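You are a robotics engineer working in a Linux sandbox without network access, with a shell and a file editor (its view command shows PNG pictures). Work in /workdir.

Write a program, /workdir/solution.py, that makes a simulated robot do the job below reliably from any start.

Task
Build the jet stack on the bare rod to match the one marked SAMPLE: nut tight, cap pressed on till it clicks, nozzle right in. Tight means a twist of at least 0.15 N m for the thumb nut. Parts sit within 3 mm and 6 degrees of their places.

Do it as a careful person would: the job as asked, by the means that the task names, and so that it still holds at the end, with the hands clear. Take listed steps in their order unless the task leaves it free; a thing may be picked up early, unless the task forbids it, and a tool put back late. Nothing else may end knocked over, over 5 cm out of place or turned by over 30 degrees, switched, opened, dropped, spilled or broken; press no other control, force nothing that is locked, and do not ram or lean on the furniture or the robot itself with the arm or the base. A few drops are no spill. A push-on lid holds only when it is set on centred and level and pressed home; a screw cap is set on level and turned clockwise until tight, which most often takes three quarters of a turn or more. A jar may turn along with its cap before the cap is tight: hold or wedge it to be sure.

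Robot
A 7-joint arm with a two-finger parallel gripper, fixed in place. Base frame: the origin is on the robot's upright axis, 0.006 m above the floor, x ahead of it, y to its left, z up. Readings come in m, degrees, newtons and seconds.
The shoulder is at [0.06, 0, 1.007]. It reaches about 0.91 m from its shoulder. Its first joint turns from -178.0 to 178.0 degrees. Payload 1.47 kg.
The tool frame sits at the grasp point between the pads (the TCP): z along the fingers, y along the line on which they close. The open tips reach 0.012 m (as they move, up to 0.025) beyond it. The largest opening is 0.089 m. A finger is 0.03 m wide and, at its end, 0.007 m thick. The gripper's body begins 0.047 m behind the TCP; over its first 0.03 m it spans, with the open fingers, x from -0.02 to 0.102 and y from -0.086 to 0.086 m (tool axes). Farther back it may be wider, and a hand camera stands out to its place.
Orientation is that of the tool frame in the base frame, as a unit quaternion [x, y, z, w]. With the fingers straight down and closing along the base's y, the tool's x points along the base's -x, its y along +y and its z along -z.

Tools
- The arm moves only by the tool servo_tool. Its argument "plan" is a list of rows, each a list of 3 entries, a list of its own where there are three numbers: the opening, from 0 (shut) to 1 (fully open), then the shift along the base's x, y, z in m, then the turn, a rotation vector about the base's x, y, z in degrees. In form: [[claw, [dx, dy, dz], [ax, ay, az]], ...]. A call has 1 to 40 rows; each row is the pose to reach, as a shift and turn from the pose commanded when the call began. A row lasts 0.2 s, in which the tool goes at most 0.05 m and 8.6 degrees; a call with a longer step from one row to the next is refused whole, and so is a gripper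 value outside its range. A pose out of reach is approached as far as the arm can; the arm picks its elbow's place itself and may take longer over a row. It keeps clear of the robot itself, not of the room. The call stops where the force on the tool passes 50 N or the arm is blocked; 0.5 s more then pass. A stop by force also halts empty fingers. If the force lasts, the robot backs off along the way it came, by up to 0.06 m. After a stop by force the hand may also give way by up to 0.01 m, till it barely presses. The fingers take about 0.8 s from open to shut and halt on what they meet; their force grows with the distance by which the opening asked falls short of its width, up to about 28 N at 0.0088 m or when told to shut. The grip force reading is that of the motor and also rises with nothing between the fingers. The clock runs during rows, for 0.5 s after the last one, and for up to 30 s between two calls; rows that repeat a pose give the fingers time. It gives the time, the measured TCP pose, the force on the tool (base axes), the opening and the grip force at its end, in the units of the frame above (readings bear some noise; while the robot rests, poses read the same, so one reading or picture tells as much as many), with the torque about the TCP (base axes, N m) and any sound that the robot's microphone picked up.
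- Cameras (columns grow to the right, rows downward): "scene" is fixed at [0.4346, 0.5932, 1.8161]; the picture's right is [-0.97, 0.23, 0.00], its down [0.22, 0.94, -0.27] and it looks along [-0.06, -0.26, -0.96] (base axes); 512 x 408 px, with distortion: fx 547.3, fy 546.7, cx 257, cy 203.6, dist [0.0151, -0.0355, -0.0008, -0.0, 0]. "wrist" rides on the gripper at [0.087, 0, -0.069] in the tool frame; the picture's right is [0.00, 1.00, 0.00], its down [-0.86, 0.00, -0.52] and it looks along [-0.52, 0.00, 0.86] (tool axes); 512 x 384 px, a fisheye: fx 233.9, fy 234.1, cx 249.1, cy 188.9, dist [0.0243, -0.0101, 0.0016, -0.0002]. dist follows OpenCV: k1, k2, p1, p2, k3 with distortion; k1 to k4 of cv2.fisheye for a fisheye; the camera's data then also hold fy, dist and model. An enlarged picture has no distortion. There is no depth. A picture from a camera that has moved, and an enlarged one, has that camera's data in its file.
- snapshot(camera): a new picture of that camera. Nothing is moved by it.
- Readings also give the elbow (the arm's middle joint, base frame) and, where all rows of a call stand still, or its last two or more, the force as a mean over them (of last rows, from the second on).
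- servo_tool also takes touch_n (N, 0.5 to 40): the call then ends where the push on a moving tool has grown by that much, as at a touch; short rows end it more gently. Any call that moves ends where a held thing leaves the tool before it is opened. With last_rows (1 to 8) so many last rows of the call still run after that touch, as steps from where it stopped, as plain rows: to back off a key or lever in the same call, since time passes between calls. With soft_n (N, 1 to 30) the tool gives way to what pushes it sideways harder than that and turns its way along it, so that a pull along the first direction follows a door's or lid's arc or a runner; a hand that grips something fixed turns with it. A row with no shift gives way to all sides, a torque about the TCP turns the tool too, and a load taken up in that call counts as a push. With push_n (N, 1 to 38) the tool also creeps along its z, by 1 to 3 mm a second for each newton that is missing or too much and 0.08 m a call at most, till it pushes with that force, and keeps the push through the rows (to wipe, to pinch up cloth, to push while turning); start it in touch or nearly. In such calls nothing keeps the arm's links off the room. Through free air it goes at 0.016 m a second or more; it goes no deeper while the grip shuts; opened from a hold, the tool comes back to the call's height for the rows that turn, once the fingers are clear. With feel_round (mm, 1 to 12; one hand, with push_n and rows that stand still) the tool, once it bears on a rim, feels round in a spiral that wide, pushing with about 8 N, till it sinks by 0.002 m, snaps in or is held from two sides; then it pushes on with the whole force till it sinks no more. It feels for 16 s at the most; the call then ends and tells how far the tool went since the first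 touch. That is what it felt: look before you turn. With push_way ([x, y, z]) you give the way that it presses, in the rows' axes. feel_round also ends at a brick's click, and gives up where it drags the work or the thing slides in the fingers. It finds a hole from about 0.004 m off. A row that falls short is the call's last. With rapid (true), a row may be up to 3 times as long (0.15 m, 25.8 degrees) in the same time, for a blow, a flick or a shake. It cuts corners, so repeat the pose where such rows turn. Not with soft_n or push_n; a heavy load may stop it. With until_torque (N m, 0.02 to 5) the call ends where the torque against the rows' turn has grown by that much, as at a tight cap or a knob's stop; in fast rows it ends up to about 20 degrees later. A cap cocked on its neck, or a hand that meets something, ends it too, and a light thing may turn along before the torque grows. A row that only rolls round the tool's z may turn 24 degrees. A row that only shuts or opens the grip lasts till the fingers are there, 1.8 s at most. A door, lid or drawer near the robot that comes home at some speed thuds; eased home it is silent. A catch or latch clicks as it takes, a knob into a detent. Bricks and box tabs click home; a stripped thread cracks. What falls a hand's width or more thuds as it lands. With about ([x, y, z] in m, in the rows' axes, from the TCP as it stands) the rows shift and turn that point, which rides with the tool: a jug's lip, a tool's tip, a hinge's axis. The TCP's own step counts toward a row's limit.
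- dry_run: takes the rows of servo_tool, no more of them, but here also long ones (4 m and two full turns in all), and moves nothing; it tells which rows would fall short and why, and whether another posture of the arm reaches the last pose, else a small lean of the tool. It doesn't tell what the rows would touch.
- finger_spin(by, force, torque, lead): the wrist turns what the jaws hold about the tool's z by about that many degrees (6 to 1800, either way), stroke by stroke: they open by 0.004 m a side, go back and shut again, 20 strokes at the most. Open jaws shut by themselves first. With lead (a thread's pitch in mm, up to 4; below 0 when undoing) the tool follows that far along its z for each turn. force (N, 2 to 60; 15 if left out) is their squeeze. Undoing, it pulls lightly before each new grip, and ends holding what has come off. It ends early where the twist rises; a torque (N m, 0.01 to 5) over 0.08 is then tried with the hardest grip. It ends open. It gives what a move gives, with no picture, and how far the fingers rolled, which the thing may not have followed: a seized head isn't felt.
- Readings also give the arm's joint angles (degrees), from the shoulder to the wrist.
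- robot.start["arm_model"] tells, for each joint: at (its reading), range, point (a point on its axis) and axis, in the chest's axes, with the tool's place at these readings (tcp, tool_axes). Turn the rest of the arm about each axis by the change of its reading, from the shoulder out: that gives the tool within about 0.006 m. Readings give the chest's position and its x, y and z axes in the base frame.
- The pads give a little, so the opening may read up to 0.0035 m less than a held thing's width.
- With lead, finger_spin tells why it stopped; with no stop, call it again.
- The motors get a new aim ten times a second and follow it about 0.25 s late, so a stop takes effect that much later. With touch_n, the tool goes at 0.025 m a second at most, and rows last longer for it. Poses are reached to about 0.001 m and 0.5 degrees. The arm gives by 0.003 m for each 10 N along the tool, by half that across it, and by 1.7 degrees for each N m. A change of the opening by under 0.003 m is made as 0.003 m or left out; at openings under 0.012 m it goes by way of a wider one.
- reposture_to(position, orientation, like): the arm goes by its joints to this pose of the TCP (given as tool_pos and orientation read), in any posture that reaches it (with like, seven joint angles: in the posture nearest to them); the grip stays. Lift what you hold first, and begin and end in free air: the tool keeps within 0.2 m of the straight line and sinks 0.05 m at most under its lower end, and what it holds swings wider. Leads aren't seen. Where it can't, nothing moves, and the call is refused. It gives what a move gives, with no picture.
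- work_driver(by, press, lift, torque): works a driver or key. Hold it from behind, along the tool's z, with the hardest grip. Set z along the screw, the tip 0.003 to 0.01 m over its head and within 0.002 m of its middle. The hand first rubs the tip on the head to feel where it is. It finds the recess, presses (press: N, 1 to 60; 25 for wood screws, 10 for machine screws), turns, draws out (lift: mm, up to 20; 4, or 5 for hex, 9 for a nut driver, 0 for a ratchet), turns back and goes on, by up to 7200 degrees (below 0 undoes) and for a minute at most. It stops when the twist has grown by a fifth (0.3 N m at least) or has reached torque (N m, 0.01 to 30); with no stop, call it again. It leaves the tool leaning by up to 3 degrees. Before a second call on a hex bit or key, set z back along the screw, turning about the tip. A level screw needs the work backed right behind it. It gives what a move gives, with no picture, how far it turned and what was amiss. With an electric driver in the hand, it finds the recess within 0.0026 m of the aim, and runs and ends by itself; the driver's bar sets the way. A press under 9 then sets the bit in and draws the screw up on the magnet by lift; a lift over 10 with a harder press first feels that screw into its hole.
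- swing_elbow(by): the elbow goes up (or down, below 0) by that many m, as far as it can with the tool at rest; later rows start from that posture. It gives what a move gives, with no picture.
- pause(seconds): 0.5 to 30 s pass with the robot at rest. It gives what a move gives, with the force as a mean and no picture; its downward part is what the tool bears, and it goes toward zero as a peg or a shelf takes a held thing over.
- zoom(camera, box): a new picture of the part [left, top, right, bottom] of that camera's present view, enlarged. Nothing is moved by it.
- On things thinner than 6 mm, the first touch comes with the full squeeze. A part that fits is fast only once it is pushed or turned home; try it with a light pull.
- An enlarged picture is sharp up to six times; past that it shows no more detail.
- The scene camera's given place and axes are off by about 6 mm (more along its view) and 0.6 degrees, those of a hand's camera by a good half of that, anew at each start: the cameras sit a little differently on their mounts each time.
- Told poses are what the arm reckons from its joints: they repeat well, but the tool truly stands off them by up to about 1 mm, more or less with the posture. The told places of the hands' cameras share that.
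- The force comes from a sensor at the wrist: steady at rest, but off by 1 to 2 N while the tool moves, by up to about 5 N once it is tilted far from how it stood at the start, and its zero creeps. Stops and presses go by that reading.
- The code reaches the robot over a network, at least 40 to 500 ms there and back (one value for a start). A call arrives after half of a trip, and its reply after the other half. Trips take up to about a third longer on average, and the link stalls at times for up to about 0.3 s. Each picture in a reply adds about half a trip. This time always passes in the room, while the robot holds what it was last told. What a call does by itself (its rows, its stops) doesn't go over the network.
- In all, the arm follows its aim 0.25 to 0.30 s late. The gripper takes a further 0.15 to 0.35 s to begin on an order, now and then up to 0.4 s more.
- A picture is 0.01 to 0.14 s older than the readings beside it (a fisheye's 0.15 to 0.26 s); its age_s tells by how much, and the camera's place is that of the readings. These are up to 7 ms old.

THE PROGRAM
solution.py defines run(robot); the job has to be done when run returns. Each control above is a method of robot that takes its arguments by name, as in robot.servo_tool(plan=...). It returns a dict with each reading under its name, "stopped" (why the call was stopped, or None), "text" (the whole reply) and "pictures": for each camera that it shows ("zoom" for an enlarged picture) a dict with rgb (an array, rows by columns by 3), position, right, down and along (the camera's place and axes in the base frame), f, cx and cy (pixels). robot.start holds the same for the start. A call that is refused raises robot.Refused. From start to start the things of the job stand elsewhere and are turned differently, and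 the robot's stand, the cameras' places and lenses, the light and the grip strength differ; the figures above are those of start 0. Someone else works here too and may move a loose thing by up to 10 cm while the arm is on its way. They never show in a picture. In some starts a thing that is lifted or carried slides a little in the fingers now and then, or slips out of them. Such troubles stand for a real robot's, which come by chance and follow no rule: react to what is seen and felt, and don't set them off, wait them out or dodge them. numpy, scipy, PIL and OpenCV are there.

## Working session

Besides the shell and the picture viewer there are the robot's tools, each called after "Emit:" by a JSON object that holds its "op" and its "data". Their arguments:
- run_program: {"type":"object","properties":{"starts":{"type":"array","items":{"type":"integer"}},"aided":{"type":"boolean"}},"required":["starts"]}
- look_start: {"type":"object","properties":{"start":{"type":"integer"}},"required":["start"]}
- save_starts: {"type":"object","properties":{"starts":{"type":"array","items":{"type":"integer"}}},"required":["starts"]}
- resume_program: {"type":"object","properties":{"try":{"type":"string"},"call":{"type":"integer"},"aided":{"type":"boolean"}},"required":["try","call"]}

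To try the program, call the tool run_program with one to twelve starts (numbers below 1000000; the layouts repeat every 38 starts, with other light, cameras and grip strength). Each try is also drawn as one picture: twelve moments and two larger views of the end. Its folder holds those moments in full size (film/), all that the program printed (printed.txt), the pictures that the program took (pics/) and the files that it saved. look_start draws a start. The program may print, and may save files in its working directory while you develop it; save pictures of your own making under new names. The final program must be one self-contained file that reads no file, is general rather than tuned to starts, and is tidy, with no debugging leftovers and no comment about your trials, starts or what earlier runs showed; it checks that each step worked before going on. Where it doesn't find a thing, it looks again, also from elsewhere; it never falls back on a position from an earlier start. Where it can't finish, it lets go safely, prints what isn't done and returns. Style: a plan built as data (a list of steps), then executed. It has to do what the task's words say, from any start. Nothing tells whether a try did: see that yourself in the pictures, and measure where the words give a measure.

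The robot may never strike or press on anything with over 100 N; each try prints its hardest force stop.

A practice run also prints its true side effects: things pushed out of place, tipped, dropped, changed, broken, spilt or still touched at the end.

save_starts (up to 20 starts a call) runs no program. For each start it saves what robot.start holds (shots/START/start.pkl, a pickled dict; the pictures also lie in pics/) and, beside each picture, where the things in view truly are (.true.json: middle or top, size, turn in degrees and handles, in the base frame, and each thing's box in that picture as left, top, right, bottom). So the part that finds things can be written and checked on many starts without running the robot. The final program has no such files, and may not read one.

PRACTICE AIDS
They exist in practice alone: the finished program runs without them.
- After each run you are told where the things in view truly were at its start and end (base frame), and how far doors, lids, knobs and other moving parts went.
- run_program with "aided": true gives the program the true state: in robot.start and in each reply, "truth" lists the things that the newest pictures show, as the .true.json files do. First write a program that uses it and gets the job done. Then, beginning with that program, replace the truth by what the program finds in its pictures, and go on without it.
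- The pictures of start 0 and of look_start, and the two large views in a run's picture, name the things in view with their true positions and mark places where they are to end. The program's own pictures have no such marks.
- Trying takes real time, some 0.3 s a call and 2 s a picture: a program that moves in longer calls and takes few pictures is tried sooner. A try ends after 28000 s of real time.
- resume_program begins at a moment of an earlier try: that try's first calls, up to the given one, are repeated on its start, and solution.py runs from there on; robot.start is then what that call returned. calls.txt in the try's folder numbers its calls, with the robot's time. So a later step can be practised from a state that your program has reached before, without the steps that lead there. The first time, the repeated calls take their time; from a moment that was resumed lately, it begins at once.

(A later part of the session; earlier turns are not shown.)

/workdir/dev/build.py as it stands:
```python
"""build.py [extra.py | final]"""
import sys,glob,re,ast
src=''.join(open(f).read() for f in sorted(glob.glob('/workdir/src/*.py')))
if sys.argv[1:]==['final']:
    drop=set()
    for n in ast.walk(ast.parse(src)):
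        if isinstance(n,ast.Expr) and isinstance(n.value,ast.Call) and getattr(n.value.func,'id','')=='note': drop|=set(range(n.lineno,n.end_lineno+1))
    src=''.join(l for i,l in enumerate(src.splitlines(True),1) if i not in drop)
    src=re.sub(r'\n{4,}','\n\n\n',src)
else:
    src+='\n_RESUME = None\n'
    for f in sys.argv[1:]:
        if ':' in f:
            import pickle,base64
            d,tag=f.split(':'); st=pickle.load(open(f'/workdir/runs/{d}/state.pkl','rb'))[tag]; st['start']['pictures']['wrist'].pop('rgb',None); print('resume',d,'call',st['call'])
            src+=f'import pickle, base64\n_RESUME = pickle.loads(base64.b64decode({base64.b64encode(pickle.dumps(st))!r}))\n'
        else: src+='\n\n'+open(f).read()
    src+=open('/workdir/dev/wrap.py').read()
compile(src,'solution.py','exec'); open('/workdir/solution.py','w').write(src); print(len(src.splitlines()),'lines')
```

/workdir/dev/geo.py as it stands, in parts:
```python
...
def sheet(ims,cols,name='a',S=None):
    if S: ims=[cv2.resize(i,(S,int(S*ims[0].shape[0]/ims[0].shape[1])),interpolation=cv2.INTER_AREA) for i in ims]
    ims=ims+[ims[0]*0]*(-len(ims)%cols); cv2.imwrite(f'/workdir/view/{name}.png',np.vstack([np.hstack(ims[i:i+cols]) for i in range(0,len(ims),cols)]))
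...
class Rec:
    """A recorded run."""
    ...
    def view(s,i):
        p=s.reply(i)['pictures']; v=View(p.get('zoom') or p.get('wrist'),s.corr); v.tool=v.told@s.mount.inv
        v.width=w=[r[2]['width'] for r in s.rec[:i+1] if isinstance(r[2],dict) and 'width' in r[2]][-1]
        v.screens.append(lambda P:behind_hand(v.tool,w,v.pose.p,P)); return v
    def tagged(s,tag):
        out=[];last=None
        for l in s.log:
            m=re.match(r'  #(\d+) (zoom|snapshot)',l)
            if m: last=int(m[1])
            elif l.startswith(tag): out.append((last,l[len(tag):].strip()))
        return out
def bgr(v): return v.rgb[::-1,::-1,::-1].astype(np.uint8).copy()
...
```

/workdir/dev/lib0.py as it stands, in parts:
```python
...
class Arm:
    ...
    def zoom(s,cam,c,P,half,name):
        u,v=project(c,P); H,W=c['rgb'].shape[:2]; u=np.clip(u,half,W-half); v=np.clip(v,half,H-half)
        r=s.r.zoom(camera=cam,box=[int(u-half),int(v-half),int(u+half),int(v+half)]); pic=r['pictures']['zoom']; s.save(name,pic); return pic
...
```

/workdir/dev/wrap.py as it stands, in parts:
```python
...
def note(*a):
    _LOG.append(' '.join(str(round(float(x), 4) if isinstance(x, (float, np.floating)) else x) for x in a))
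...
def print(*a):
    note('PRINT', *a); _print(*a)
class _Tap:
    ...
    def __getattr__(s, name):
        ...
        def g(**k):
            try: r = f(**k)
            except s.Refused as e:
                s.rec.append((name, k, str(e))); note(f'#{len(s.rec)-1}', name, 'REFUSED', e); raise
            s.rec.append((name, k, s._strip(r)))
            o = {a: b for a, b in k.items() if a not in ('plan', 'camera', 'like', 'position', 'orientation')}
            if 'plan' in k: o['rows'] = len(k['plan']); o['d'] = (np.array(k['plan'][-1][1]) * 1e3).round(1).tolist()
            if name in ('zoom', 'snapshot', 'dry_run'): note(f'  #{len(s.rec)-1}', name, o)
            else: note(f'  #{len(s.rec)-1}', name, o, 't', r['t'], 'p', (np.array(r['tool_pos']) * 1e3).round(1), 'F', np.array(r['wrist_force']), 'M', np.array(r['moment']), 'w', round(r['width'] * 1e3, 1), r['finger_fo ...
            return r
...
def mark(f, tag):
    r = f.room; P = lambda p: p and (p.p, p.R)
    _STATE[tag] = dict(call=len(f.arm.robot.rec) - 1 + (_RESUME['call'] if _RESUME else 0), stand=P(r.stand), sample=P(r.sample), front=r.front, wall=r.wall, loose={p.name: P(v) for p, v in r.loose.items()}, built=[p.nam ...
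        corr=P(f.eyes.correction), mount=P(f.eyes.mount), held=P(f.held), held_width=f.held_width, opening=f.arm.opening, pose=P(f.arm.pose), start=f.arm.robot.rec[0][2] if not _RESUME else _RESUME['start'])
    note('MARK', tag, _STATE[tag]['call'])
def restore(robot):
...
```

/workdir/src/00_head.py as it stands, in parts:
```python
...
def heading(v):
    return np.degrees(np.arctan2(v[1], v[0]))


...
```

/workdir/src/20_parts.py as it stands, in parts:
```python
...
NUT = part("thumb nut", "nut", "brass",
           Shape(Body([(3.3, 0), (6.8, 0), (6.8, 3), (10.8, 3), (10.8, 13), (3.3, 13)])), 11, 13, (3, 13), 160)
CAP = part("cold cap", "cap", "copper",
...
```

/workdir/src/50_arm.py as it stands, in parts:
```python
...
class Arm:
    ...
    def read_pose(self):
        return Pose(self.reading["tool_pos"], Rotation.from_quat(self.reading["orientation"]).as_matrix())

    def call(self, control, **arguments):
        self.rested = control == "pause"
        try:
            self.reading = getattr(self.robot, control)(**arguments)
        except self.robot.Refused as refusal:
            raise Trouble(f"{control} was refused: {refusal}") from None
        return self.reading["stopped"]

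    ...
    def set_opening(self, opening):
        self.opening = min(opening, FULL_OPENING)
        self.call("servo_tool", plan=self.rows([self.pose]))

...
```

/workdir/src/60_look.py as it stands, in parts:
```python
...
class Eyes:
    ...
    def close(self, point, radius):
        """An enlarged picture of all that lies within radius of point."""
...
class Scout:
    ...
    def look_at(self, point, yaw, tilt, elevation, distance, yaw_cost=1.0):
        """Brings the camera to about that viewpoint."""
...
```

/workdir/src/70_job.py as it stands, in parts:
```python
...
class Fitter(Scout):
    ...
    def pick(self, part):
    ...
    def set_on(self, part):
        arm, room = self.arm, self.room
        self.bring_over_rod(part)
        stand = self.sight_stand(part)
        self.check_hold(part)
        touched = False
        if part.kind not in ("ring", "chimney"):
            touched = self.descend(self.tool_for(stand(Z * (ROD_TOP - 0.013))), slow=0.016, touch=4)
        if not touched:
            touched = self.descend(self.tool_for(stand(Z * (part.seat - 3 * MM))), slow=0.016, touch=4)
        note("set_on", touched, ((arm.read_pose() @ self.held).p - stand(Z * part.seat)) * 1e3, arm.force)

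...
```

```bash
cd /workdir && sed -n '/^MARK widest_skirt/,$p' runs/014_start0/log.txt | grep '^pick\|^held\|^stand\|^set_on\|^seated' | cut -c1-120; sed -n '/^MARK nut/,$p' runs/014_start0/log.txt | grep servo | cut -c1-170; python - <<'E'
import pickle
r=pickle.load(open('/workdir/runs/014_start0/rec.pkl','rb'))
print(r[60][2]['text'][-420:]); print(r[-1][2]['text'][-300:])
E
```

```text
pick widest skirt 1.6409 39.0 0.8155 [ 0.06  0.15 -0.46]
held widest skirt 0.7254 shift [ 0.13 -0.12  0.62] turn [ 0.3   0.14 -0.24] w 58.8
stand 0.625 [-0.34  0.31 -0.29]
held widest skirt 0.7636 shift [-0.03 -0.01  0.05] turn [ 0.   -0.05 -0.  ] w 58.8
set_on True [0.18 0.07 0.02] [ 0.3 -0.1  0.5]
seated widest skirt 0.7375 [-0.03  0.27 -0.43] 0.1549
pick wide chimney 2.1183 39.0 0.7965 [-0.43 -0.06 -0.05]
held wide chimney 0.749 shift [-0.29 -0.03  0.28] turn [ 0.12  0.18 -0.1 ] w 37.9
stand 0.6216 [-0.11  0.13 -0.49]
held wide chimney 0.6104 shift [ 0.53 -0.05  0.06] turn [ 0.08  1.21 -0.06] w 37.9
set_on True [-0.    0.67 -0.27] [-0.3  0.3  0.9]
seated wide chimney 0.7672 [ 0.21  0.63 -0.71] 0.1992
pick wide skirt 1.0892 33.0 0.8252 [-0.23  0.14 -0.05]
held wide skirt 0.8103 shift [ 0.38 -0.04  0.49] turn [ 0.09 -0.21 -0.06] w 48.8
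stand 0.6003 [ 0.08  0.12 -0.38]
held wide skirt 0.7904 shift [0.   0.01 0.04] turn [-0.02  0.03  0.01] w 48.8
set_on True [-0.14  0.6  -0.05] [ 0.2 -0.1  0.6]
seated wide skirt 0.7174 [-0.15  0.36 -0.46] 0.1791
pick narrow chimney 0.7565 23.0 0.7864 [ 0.51 -0.08  0.09]
held narrow chimney 0.6703 shift [-0.07 -0.02  1.12] turn [ 0.1   0.09 -0.04] w 28.1
stand 0.654 [ 0.11  0.18 -0.49]
held narrow chimney 0.6629 shift [ 0.22  0.04 -0.25] turn [-0.11  0.41  0.05] w 28.1
set_on True [ 0.17 -0.13  0.4 ] [-0.1  0.3  0.3]
seated narrow chimney 0.7233 [ 0.63  0.44 -0.61] 0.1923
pick narrow skirt 0.5167 8.0 0.742 [-0.31 -0.23 -0.03]
held narrow skirt 0.6956 shift [0.39 0.   0.55] turn [-0.02  0.21  0.  ] w 38.9
stand 0.564 [ 0.17 -0.05 -0.43]
held narrow skirt 0.7403 shift [-0.03 -0.02  0.1 ] turn [ 0.01  0.05 -0.  ] w 38.9
set_on True [ 0.04  0.54 56.31] [ 0.1  0.1 -0.1]
seated narrow skirt 0.6896 [-0.36  0.42 -0.17] 0.1401
pick narrowest chimney 0.3439 0.0 0.6733 [ 0.19 -0.62  0.14]
held narrowest chimney 0.6077 shift [-0.79 -0.03 -0.68] turn [-0.03 -0.86  0.  ] w 18.7
stand 0.6036 [ 0.07 -0.26  0.47]
held narrowest chimney 0.6606 shift [ 0.05  0.04 -0.06] turn [-0.06 -0.01 -0.  ] w 18.7
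set_on True [-0.05  0.78 -0.62] [-0.2 -0.7  1.3]
seated narrowest chimney 0.7061 [ 0.06  0.77 -0.23] 0.5313
pick narrowest skirt 0.7292 16.0 0.8412 [-0.17  0.32 -0.01]
held narrowest skirt 0.8224 shift [-0.34  0.02  0.9 ] turn [-0.29 -0.33  0.08] w 30.0
stand 0.5738 [ 0.12  0.23 -0.59]
held narrowest skirt 0.7885 shift [-0.05  0.01  0.08] turn [-0.04 -0.02  0.01] w 30.0
set_on True [-0.29  0.2   0.58] [ 0.2 -0.2  0.5]
seated narrowest skirt 0.752 [-0.15  0.24 -0.35] 0.1297
pick thumb nut 0.3495 0.0 0.5544 [0.76 0.01 0.2 ]
  #224 servo_tool {'rows': 8, 'd': [116.5, -82.2, -155.8]} t 432.7 p [469.1 383.9 811.1] F [ 0.  -0.1 -0.1] M [-0.01 -0.02  0.01] w 31.9 0.0 J [ 53  29 -11 106   7  46  3
  #227 servo_tool {'rows': 1, 'd': [1.0, 0.1, 0.0]} t 435.8 p [470.3 383.8 811.3] F [ 0.   0.3 -0.2] M [-0.06 -0.02  0.02] w 31.9 0.0 J [ 53  29 -11 105   7  46  38]  
  #228 servo_tool {'touch_n': 3.0, 'rows': 13, 'd': [0.0, 0.0, -48.7]} t 439.3 p [470.4 384.2 761.8] F [ 0.2  0.1 -0.1] M [-0.03  0.01  0.01] w 31.9 0.0 J [ 54  34 -11 10
  #229 servo_tool {'rows': 1, 'd': [0.0, 0.0, 0.0]} t 441.4 p [470.2 384.3 762.7] F [0.4 0.3 0.1] M [-0.06  0.    0.  ] w 21.6 27.4 J [ 54  34 -11 106  10  40  37] {'mean
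  #230 servo_tool {'rows': 4, 'd': [0.0, 0.0, 48.0]} t 443.3 p [470.2 384.8 810.4] F [ 0.2  0.2 -0.1] M [-0.04  0.01  0.01] w 10.8 0.2 J [ 54  29 -12 105   8  46  38] {'s
88
finger_force: 23.0
joint angles: [50.7, 28.7, -4.5, 114.5, 59.0, 49.7, 51.8]
elbow: [0.1811, 0.142, 1.2391]
joints allow a turn about the tool's z of: [120.0, -300.0]
chest position: [0.0001, 0.0, 1.0068]
chest axes: [[1.0, 0.0, 0.0], [0.0, 1.0, 0.0], [0.0, 0.0, 1.0]]
stopped in row 6: the force on the tool changed by as much as was asked; the commanded pose now lies on the row's line, as far along as the tool got
 8.2, 46.3, 37.9]
elbow: [0.1791, 0.1451, 1.238]
joints allow a turn about the tool's z of: [170.0, -250.0]
chest position: [0.0001, 0.0, 1.0068]
chest axes: [[1.0, 0.0, 0.0], [0.0, 1.0, 0.0], [0.0, 0.0, 1.0]]
stopped in row 4: the held thing left the tool; the commanded pose is now the measured one
```

View /workdir/runs/014_start0/film.png

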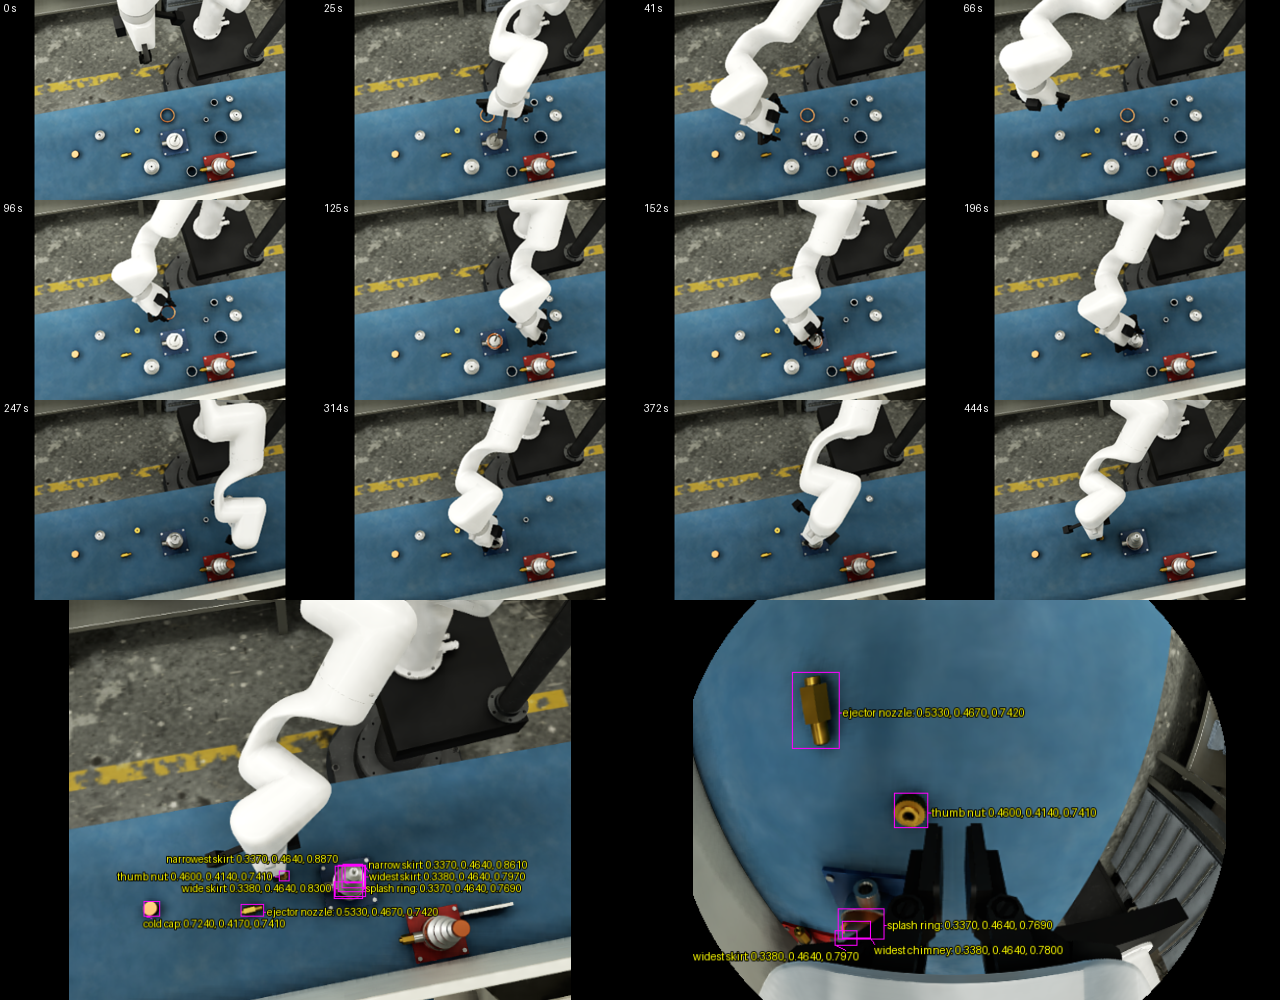

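```bash
cd /workdir && cat > dev/x4.py <<'E'
def run(robot):
    f=restore(robot); a=f.arm; a.pose=a.read_pose(); c=np.array([.46,.414,.741])
    a.set_opening(0.06); f.eyes.close(c,0.02); note('look')
    f.look_at(c,heading(f.room.back)+90,30,20,0.15); f.eyes.close(c,0.02); note('look')
    f.look_at(c,heading(f.room.back)+90,0,85,0.15); f.eyes.close(c,0.02); note('look')
    t=f.room.stand(Z*.165); f.look_at(t,heading(f.room.back)+70,35,5,0.16); f.eyes.close(t,0.03); note('look')
E
python dev/build.py dev/x4.py 014_start0:nut
```

```text
resume 014_start0 call 223
1363 lines
```

Emit:
{"op": "resume_program", "data": {"try": "014_start0", "call": 230, "aided": true}}

```text
start 0: the program ran to its end; ended at 447 s after 3 calls; force stops 0; side effects: none; picture: runs/015_start0/film.png
truly, at the start (base frame, m): splash ring middle [0.337, 0.352, 0.739], turned 84.0 degrees; widest chimney middle [0.157, 0.491, 0.75], turned -150.0 degrees; widest skirt middle [0.447, 0.535, 0.744], turned -155.0 degrees; wide chimney middle [0.303, 0.589, 0.748], turned -175.0 degrees; wide skirt middle [0.066, 0.42, 0.744], turned -11.0 degrees; narrow chimney middle [0.139, 0.35, 0.747], turned -159.0 degrees; narrow skirt middle [0.618, 0.366, 0.744], turned -126.0 degrees; narrowest chimney middle [0.192, 0.41, 0.746], turned 67.0 degrees; narrowest skirt middle [0.067, 0.345, 0.741], turned 87.0 degrees; ejector nozzle middle [0.533, 0.467, 0.742], turned 0.0 degrees; thumb nut middle [0.47, 0.384, 0.741], turned 54.0 degrees; cold cap middle [0.724, 0.417, 0.741], turned -17.0 degrees
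truly, at the end (base frame, m): splash ring middle [0.337, 0.464, 0.769], turned 75.0 degrees; widest chimney middle [0.338, 0.464, 0.78], turned -170.0 degrees; widest skirt middle [0.338, 0.464, 0.797], turned -135.0 degrees; wide chimney middle [0.338, 0.464, 0.815], turned -175.0 degrees; wide skirt middle [0.338, 0.464, 0.83], turned -81.0 degrees; narrow skirt middle [0.337, 0.464, 0.861], turned -81.0 degrees; narrowest skirt middle [0.337, 0.464, 0.887], turned 7.0 degrees; ejector nozzle middle [0.533, 0.467, 0.742], turned 0.0 degrees; thumb nut middle [0.46, 0.414, 0.741], turned -32.0 degrees; cold cap middle [0.724, 0.417, 0.741], turned -17.0 degrees
Traceback (most recent call last):
  File "solution.py", line 1359, in run
    try: _run(tap)
         ~~~~^^^^^
  File "solution.py", line 1306, in run
    f.look_at(c,heading(f.room.back)+90,30,20,0.15); f.eyes.close(c,0.02); note('look')
    ~~~~~~~~~^^^^^^^^^^^^^^^^^^^^^^^^^^^^^^^^^^^^^^
  File "solution.py", line 1053, in look_at
    raise Trouble("the camera cannot get there")
<run_path>.Trouble: the camera cannot get there
```

```bash
cd /workdir && cat > /tmp/t.py <<'E'
exec(open('/workdir/dev/geo.py').read())
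fs=sorted(glob.glob('/workdir/runs/015*/pics/*zoom.png')); print(fs[-6:])
ims=[cv2.imread(f)[::-1,::-1].copy() for f in fs[-4:]]
rec=pickle.load(open(glob.glob('/workdir/runs/015*/rec.pkl')[0],'rb')); print([t for r in rec[:4] for t in r[2].get('truth',[]) if 'nut' in t['name']][-1:])
r=Rec('014*'); ims+=[bgr(r.view(r.tagged('pick thumb')[0][0])),bgr(r.view(r.tagged('held narrow skirt')[1][0])),bgr(r.view(r.tagged('held wide skirt')[1][0])),bgr(r.view(r.tagged('held wide chimney')[1][0]))]
sheet(ims,4,'a',380)
E
python /tmp/t.py
```

```text
['/workdir/runs/015_start0/pics/274_zoom.png']
[{'name': 'thumb nut', 'centre': [0.46, 0.414, 0.741], 'size': [0.022, 0.022, 0.013], 'yaw': -32.0, 'tilt': 180, 'foot_top_z': [0.734, 0.747]}]
```

View /workdir/view/a.png

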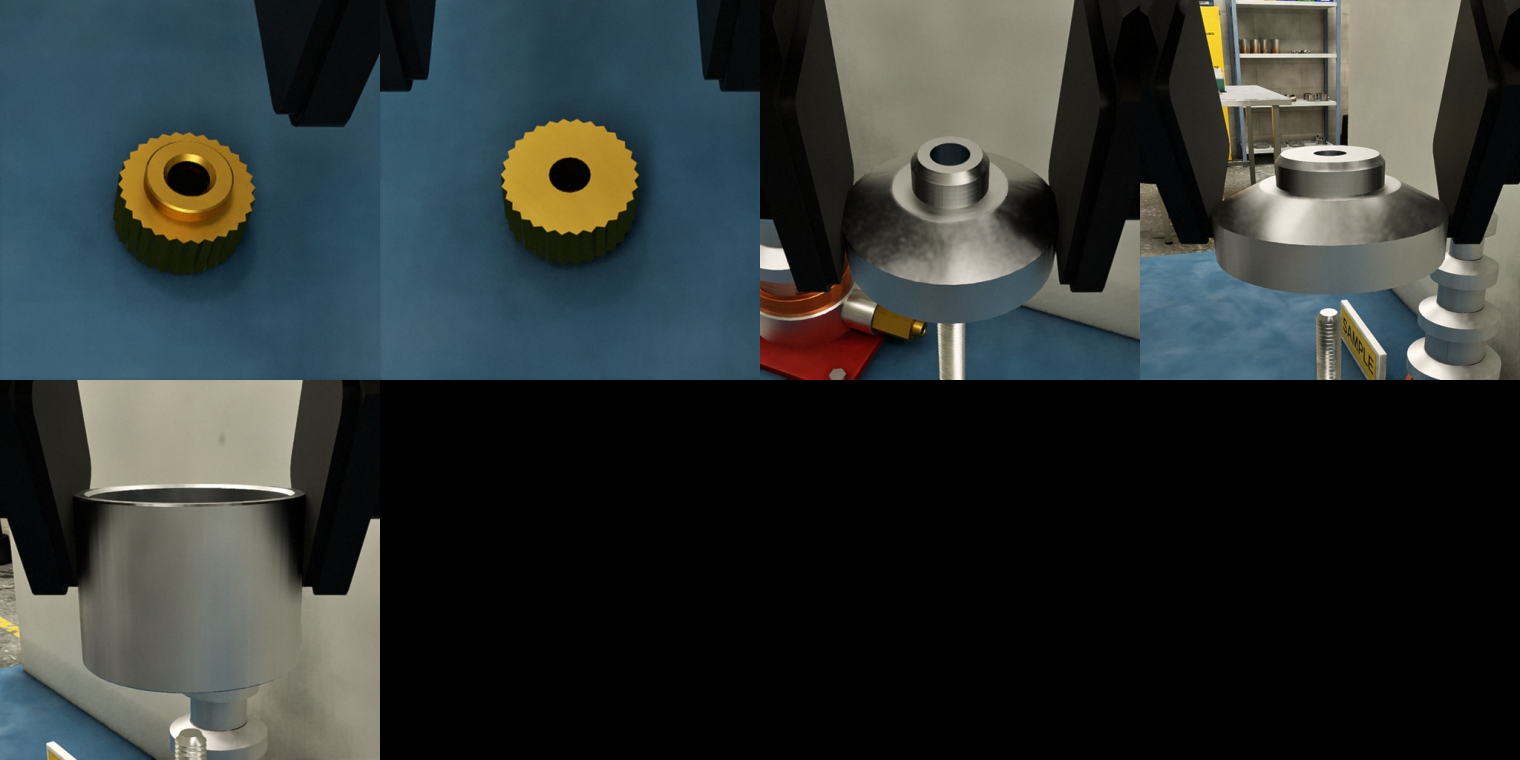

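```bash
cd /workdir && sed -i 's/slow=0.016, touch=4/slow=0.016, touch=8/' src/70_job.py && python - <<'E'
s=open('/workdir/src/20_parts.py').read()
s=s.replace("[(3.3, 0), (6.8, 0), (6.8, 3), (10.8, 3), (10.8, 13), (3.3, 13)]","[(3.3, 1), (4.3, 0), (6.8, 0), (6.8, 3), (10.8, 3), (10.8, 13), (3.3, 13)]")
open('/workdir/src/20_parts.py','w').write(s)
s=open('/workdir/dev/wrap.py').read()
s=s.replace("{a: b for a, b in r.items() if a not in _KNOWN} or ''","{a: b for a, b in r.items() if a not in _KNOWN and not a.startswith('stopped') and a != 'mean force'} or ''").replace("r['stopped'][:150]","r['stopped'].split('; the commanded')[0].replace('the force on the tool changed by as much as was asked','TOUCH')[:200]")
open('/workdir/dev/wrap.py','w').write(s)
E
cat > dev/x4.py <<'E'
def run(robot):
    f=restore(robot); a=f.arm
    f.pick(NUT); f.set_on(NUT); mark(f,'nut_on')
    f.eyes.close(a.pose(f.held.p),0.025)
    a.call('finger_spin',by=360,force=15,torque=0.2,lead=1.0); note(a.reading['text'][-400:]); a.pose=a.read_pose()
    f.eyes.close(a.pose(f.held.p),0.025)
E
python dev/build.py dev/x4.py 014_start0:nut
```

```text
resume 014_start0 call 223
1363 lines
```

Emit:
{"op": "resume_program", "data": {"try": "014_start0", "call": 223}}

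```text
start 0: the program ran to its end; ended at 444 s after 7 calls; force stops 0; side effects: none; picture: runs/016_start0/film.png
truly, at the start (base frame, m): splash ring middle [0.337, 0.352, 0.739], turned 84.0 degrees; widest chimney middle [0.157, 0.491, 0.75], turned -150.0 degrees; widest skirt middle [0.447, 0.535, 0.744], turned -155.0 degrees; wide chimney middle [0.303, 0.589, 0.748], turned -175.0 degrees; wide skirt middle [0.066, 0.42, 0.744], turned -11.0 degrees; narrow chimney middle [0.139, 0.35, 0.747], turned -159.0 degrees; narrow skirt middle [0.618, 0.366, 0.744], turned -126.0 degrees; narrowest chimney middle [0.192, 0.41, 0.746], turned 67.0 degrees; narrowest skirt middle [0.067, 0.345, 0.741], turned 87.0 degrees; ejector nozzle middle [0.533, 0.467, 0.742], turned 0.0 degrees; thumb nut middle [0.47, 0.384, 0.741], turned 54.0 degrees; cold cap middle [0.724, 0.417, 0.741], turned -17.0 degrees
truly, at the end (base frame, m): splash ring middle [0.337, 0.464, 0.769], turned 75.0 degrees; widest chimney middle [0.338, 0.464, 0.78], turned -170.0 degrees; widest skirt middle [0.338, 0.464, 0.797], turned -135.0 degrees; wide skirt middle [0.338, 0.464, 0.83], turned -81.0 degrees; narrow skirt middle [0.337, 0.464, 0.861], turned -81.0 degrees; narrowest skirt middle [0.337, 0.464, 0.887], turned 7.0 degrees; ejector nozzle middle [0.533, 0.467, 0.742], turned 0.0 degrees; thumb nut middle [0.469, 0.384, 0.741], turned 57.0 degrees; cold cap middle [0.724, 0.417, 0.741], turned -17.0 degrees
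~~~~^^^^^
  File "solution.py", line 1221, in pick
    arm.glide(arm.pose + Z * (TALLEST + 0.016), 0.08)
    ~~~~~~~~~^^^^^^^^^^^^^^^^^^^^^^^^^^^^^^^^^^^^^^^^
  File "solution.py", line 893, in glide
    return self.follow(self.line(target, speed), **options)
           ~~~~~~~~~~~^^^^^^^^^^^^^^^^^^^^^^^^^^^^^^^^^^^^^
  File "solution.py", line 885, in follow
    raise Trouble(stopped)
<run_path>.Trouble: stopped in row 4: the held thing left the tool; the commanded pose is now the measured one
```

```bash
cd /workdir && grep -v 'pause\|track\|zoom' runs/016*/log.txt | cut -c1-330 | tail -32
```

```text
calib [337.38 463.65 733.3 ] -3.5998 [-1.32 -0.06  5.88] [-0.06  0.1   0.07] 0
room  -0.216 0.176
  #1 servo_tool {'rows': 8, 'd': [116.5, -82.2, -155.8]} t 432.6 p [469.2 384.4 810.8] F [0.1 0.1 0.1] M [-0.02  0.    0.01] w 31.9 0.1 J [ 53  29 -11 106   7  46  39]  
pick thumb nut 0.3495 0.0 0.563 [0.63 0.04 0.19]
  #4 servo_tool {'rows': 1, 'd': [1.0, -0.3, 0.0]} t 435.8 p [469.9 384.3 811.1] F [ 0.   0.2 -0.2] M [-0.04 -0.02  0.01] w 31.9 0.0 J [ 53  29 -11 106   7  46  38]  
  #5 servo_tool {'touch_n': 3.0, 'rows': 13, 'd': [0.0, 0.0, -48.5]} t 439.3 p [470.3 384.  762.5] F [0.4 0.1 0.1] M [-0.02  0.03  0.01] w 31.9 0.1 J [ 53  34 -11 106  10  40  36]  
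  #6 servo_tool {'rows': 1, 'd': [0.0, 0.0, 0.0]} t 441.4 p [470.4 384.  762.8] F [0.3 0.  0.1] M [-0.02  0.    0.01] w 21.6 27.4 J [ 53  34 -11 106  10  40  36]  
  #7 servo_tool {'rows': 4, 'd': [0.0, 0.0, 48.0]} t 443.3 p [469.7 383.6 810.4] F [ 0.2  0.1 -0.1] M [-0.02  0.    0.01] w 10.8 0.1 J [ 54  29 -12 106   8  46  38]  STOP stopped in row 4: the held thing left the tool
PRINT ~~~~^^^^^
  File "solution.py", line 1221, in pick
    arm.glide(arm.pose + Z * (TALLEST + 0.016), 0.08)
    ~~~~~~~~~^^^^^^^^^^^^^^^^^^^^^^^^^^^^^^^^^^^^^^^^
  File "solution.py", line 893, in glide
    return self.follow(self.line(target, speed), **options)
           ~~~~~~~~~~~^^^^^^^^^^^^^^^^^^^^^^^^^^^^^^^^^^^^^
  File "solution.py", line 885, in follow
    raise Trouble(stopped)
<run_path>.Trouble: stopped in row 4: the held thing left the tool; the commanded pose is now the measured one

cpu 0.6552
```

```bash
cd /workdir && sed -i 's/f=restore(robot); a=f.arm$/f=restore(robot); a=f.arm; a.pose=a.read_pose()/' dev/x4.py && python dev/build.py dev/x4.py 014_start0:nut; tail -2 runs/016_start0/calls.txt
```

```text
resume 014_start0 call 223
1363 lines
229 441.4 s servo_tool
230 443.3 s servo_tool
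```

Emit:
{"op": "resume_program", "data": {"try": "016_start0", "call": 230}}

```text
start 0: the program ran to its end; ended at 505 s after 22 calls; force stops 0; side effects: none; picture: runs/017_start0/film.png
truly, at the start (base frame, m): splash ring middle [0.337, 0.352, 0.739], turned 84.0 degrees; widest chimney middle [0.157, 0.491, 0.75], turned -150.0 degrees; widest skirt middle [0.447, 0.535, 0.744], turned -155.0 degrees; wide chimney middle [0.303, 0.589, 0.748], turned -175.0 degrees; wide skirt middle [0.066, 0.42, 0.744], turned -11.0 degrees; narrow chimney middle [0.139, 0.35, 0.747], turned -159.0 degrees; narrow skirt middle [0.618, 0.366, 0.744], turned -126.0 degrees; narrowest chimney middle [0.192, 0.41, 0.746], turned 67.0 degrees; narrowest skirt middle [0.067, 0.345, 0.741], turned 87.0 degrees; ejector nozzle middle [0.533, 0.467, 0.742], turned 0.0 degrees; thumb nut middle [0.47, 0.384, 0.741], turned 54.0 degrees; cold cap middle [0.724, 0.417, 0.741], turned -17.0 degrees
truly, at the end (base frame, m): splash ring middle [0.337, 0.464, 0.769], turned 75.0 degrees; widest skirt middle [0.338, 0.464, 0.797], turned -135.0 degrees; wide skirt middle [0.338, 0.464, 0.83], turned -81.0 degrees; narrow chimney middle [0.338, 0.464, 0.847], turned 151.0 degrees; narrow skirt middle [0.337, 0.464, 0.861], turned -81.0 degrees; narrowest chimney middle [0.337, 0.464, 0.877], turned 57.0 degrees; narrowest skirt middle [0.337, 0.464, 0.887], turned 7.0 degrees; ejector nozzle middle [0.533, 0.467, 0.742], turned 0.0 degrees; thumb nut middle [0.337, 0.464, 0.905], turned 87.0 degrees; cold cap middle [0.724, 0.417, 0.741], turned -17.0 degrees
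```

```bash
cd /workdir && grep -v 'pause\|track\|zoom' runs/017*/log.txt | cut -c1-330 | tail -32
```

```text
room  -0.216 0.176
  #1 servo_tool {'rows': 3, 'd': [-0.3, 0.4, 0.5]} t 445.1 p [469.6 384.9 811. ] F [0.3 0.1 0.1] M [-0.02  0.02  0.  ] w 31.6 0.0 J [ 52  29 -10 105   7  46  29]  
pick thumb nut 0.3186 0.0 0.5469 [-0.18 -1.15  0.17]
  #4 servo_tool {'rows': 1, 'd': [-0.4, -1.7, 0.0]} t 448.2 p [469.1 382.3 811. ] F [ 0.3 -0.1 -0.1] M [0.   0.02 0.01] w 31.6 0.0 J [ 52  28 -10 106   7  46  29]  
  #5 servo_tool {'touch_n': 3.0, 'rows': 13, 'd': [0.0, 0.0, -48.7]} t 451.7 p [469.2 382.2 762.4] F [ 0.   0.  -0.1] M [ 0.   -0.01  0.02] w 31.6 0.1 J [ 51  34  -9 107   8  40  28]  
  #6 servo_tool {'rows': 1, 'd': [0.0, 0.0, 0.0]} t 453.5 p [469.3 382.2 762.5] F [ 0.1 -0.2  0. ] M [0.01 0.   0.01] w 21.6 22.3 J [ 51  34  -9 107   8  40  28]  
  #7 servo_tool {'rows': 4, 'd': [0.0, 0.0, 48.0]} t 455.2 p [468.9 382.3 810.5] F [ 0.3  0.1 -0.1] M [-0.03  0.03  0.01] w 21.6 22.6 J [ 52  28 -10 106   7  46  29]  
held thumb nut 0.5352 shift [ 0.29 -0.02 -0.25] turn [-0.02 -0.42  0.  ] w 21.6
  #10 servo_tool {'rows': 9, 'd': [-132.3, 81.4, 151.6]} t 460.0 p [337.2 464.  962.2] F [0.2 0.1 0. ] M [-0.03  0.01  0.01] w 21.6 22.7 J [ 60  14  -1 101   0  65  29]  
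stand 0.552 [0.38 0.33 0.23]
held thumb nut 0.5363 shift [ 0.05 -0.   -0.01] turn [-0.02  0.07 -0.  ] w 21.6
  #14 servo_tool {'rows': 1, 'd': [-0.1, -0.2, 0.0]} t 464.6 p [337.3 463.9 962.1] F [ 0.2  0.2 -0.1] M [-0.04  0.01  0.01] w 21.6 22.5 J [ 60  14  -1 101   0  65  29]  
  #15 servo_tool {'touch_n': 8, 'rows': 17, 'd': [0.0, 0.0, -29.1]} t 468.9 p [337.1 464.1 932.9] F [ 0.1  0.2 -0.2] M [-0.04  0.    0.02] w 21.6 22.2 J [ 60  15   0 104   0  61  29]  
  #16 servo_tool {'rows': 1, 'd': [-0.0, 0.0, 0.0]} t 470.0 p [337.1 464.1 933.1] F [ 0.1  0.2 -0.2] M [-0.04  0.    0.02] w 21.6 22.5 J [ 60  15   0 104   0  61  29]  
  #17 servo_tool {'touch_n': 8, 'rows': 13, 'd': [0.0, 0.0, -13.4]} t 473.1 p [337.1 463.9 928.5] F [0.2 0.3 0.5] M [-0.05  0.    0.  ] w 21.6 22.6 J [ 60  15   0 104   0  60  29]  STOP stopped in row 11: TOUCH
set_on True [-0.23  0.21  5.9 ] [0.2 0.3 0.5]
MARK nut_on 240
  #20 finger_spin {'by': 360, 'force': 15, 'torque': 0.2, 'lead': 1.0} t 503.2 p [336.5 463.3 928.1] F [0.4 0.  0.2] M [-0.01  0.03  0.01] w 33.6 0.1 J [ 50  15  10 105  -3  60  31] {'fingers rolled': 360.0, 'strokes': 4} 
633, 0.9281]
orientation: [0.966, 0.259, 0.001, -0.003]
wrist_force: [0.4, 0.0, 0.2]
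mean force: [0.21, 0.08, 0.17]
moment: [-0.01, 0.03, 0.01]
width: 0.0336
finger_force: 0.1
joint angles: [49.8, 15.1, 10.3, 104.7, -3.0, 60.1, 31.2]
elbow: [0.1339, 0.1031, 1.2758]
chest position: [0.0001, 0.0, 1.0068]
chest axes: [[1.0, 0.0, 0.0], [0.0, 1.0, 0.0], [0.0, 0.0, 1.0]]
fingers rolled: 360.0
strokes: 4
cpu 1.8008
```

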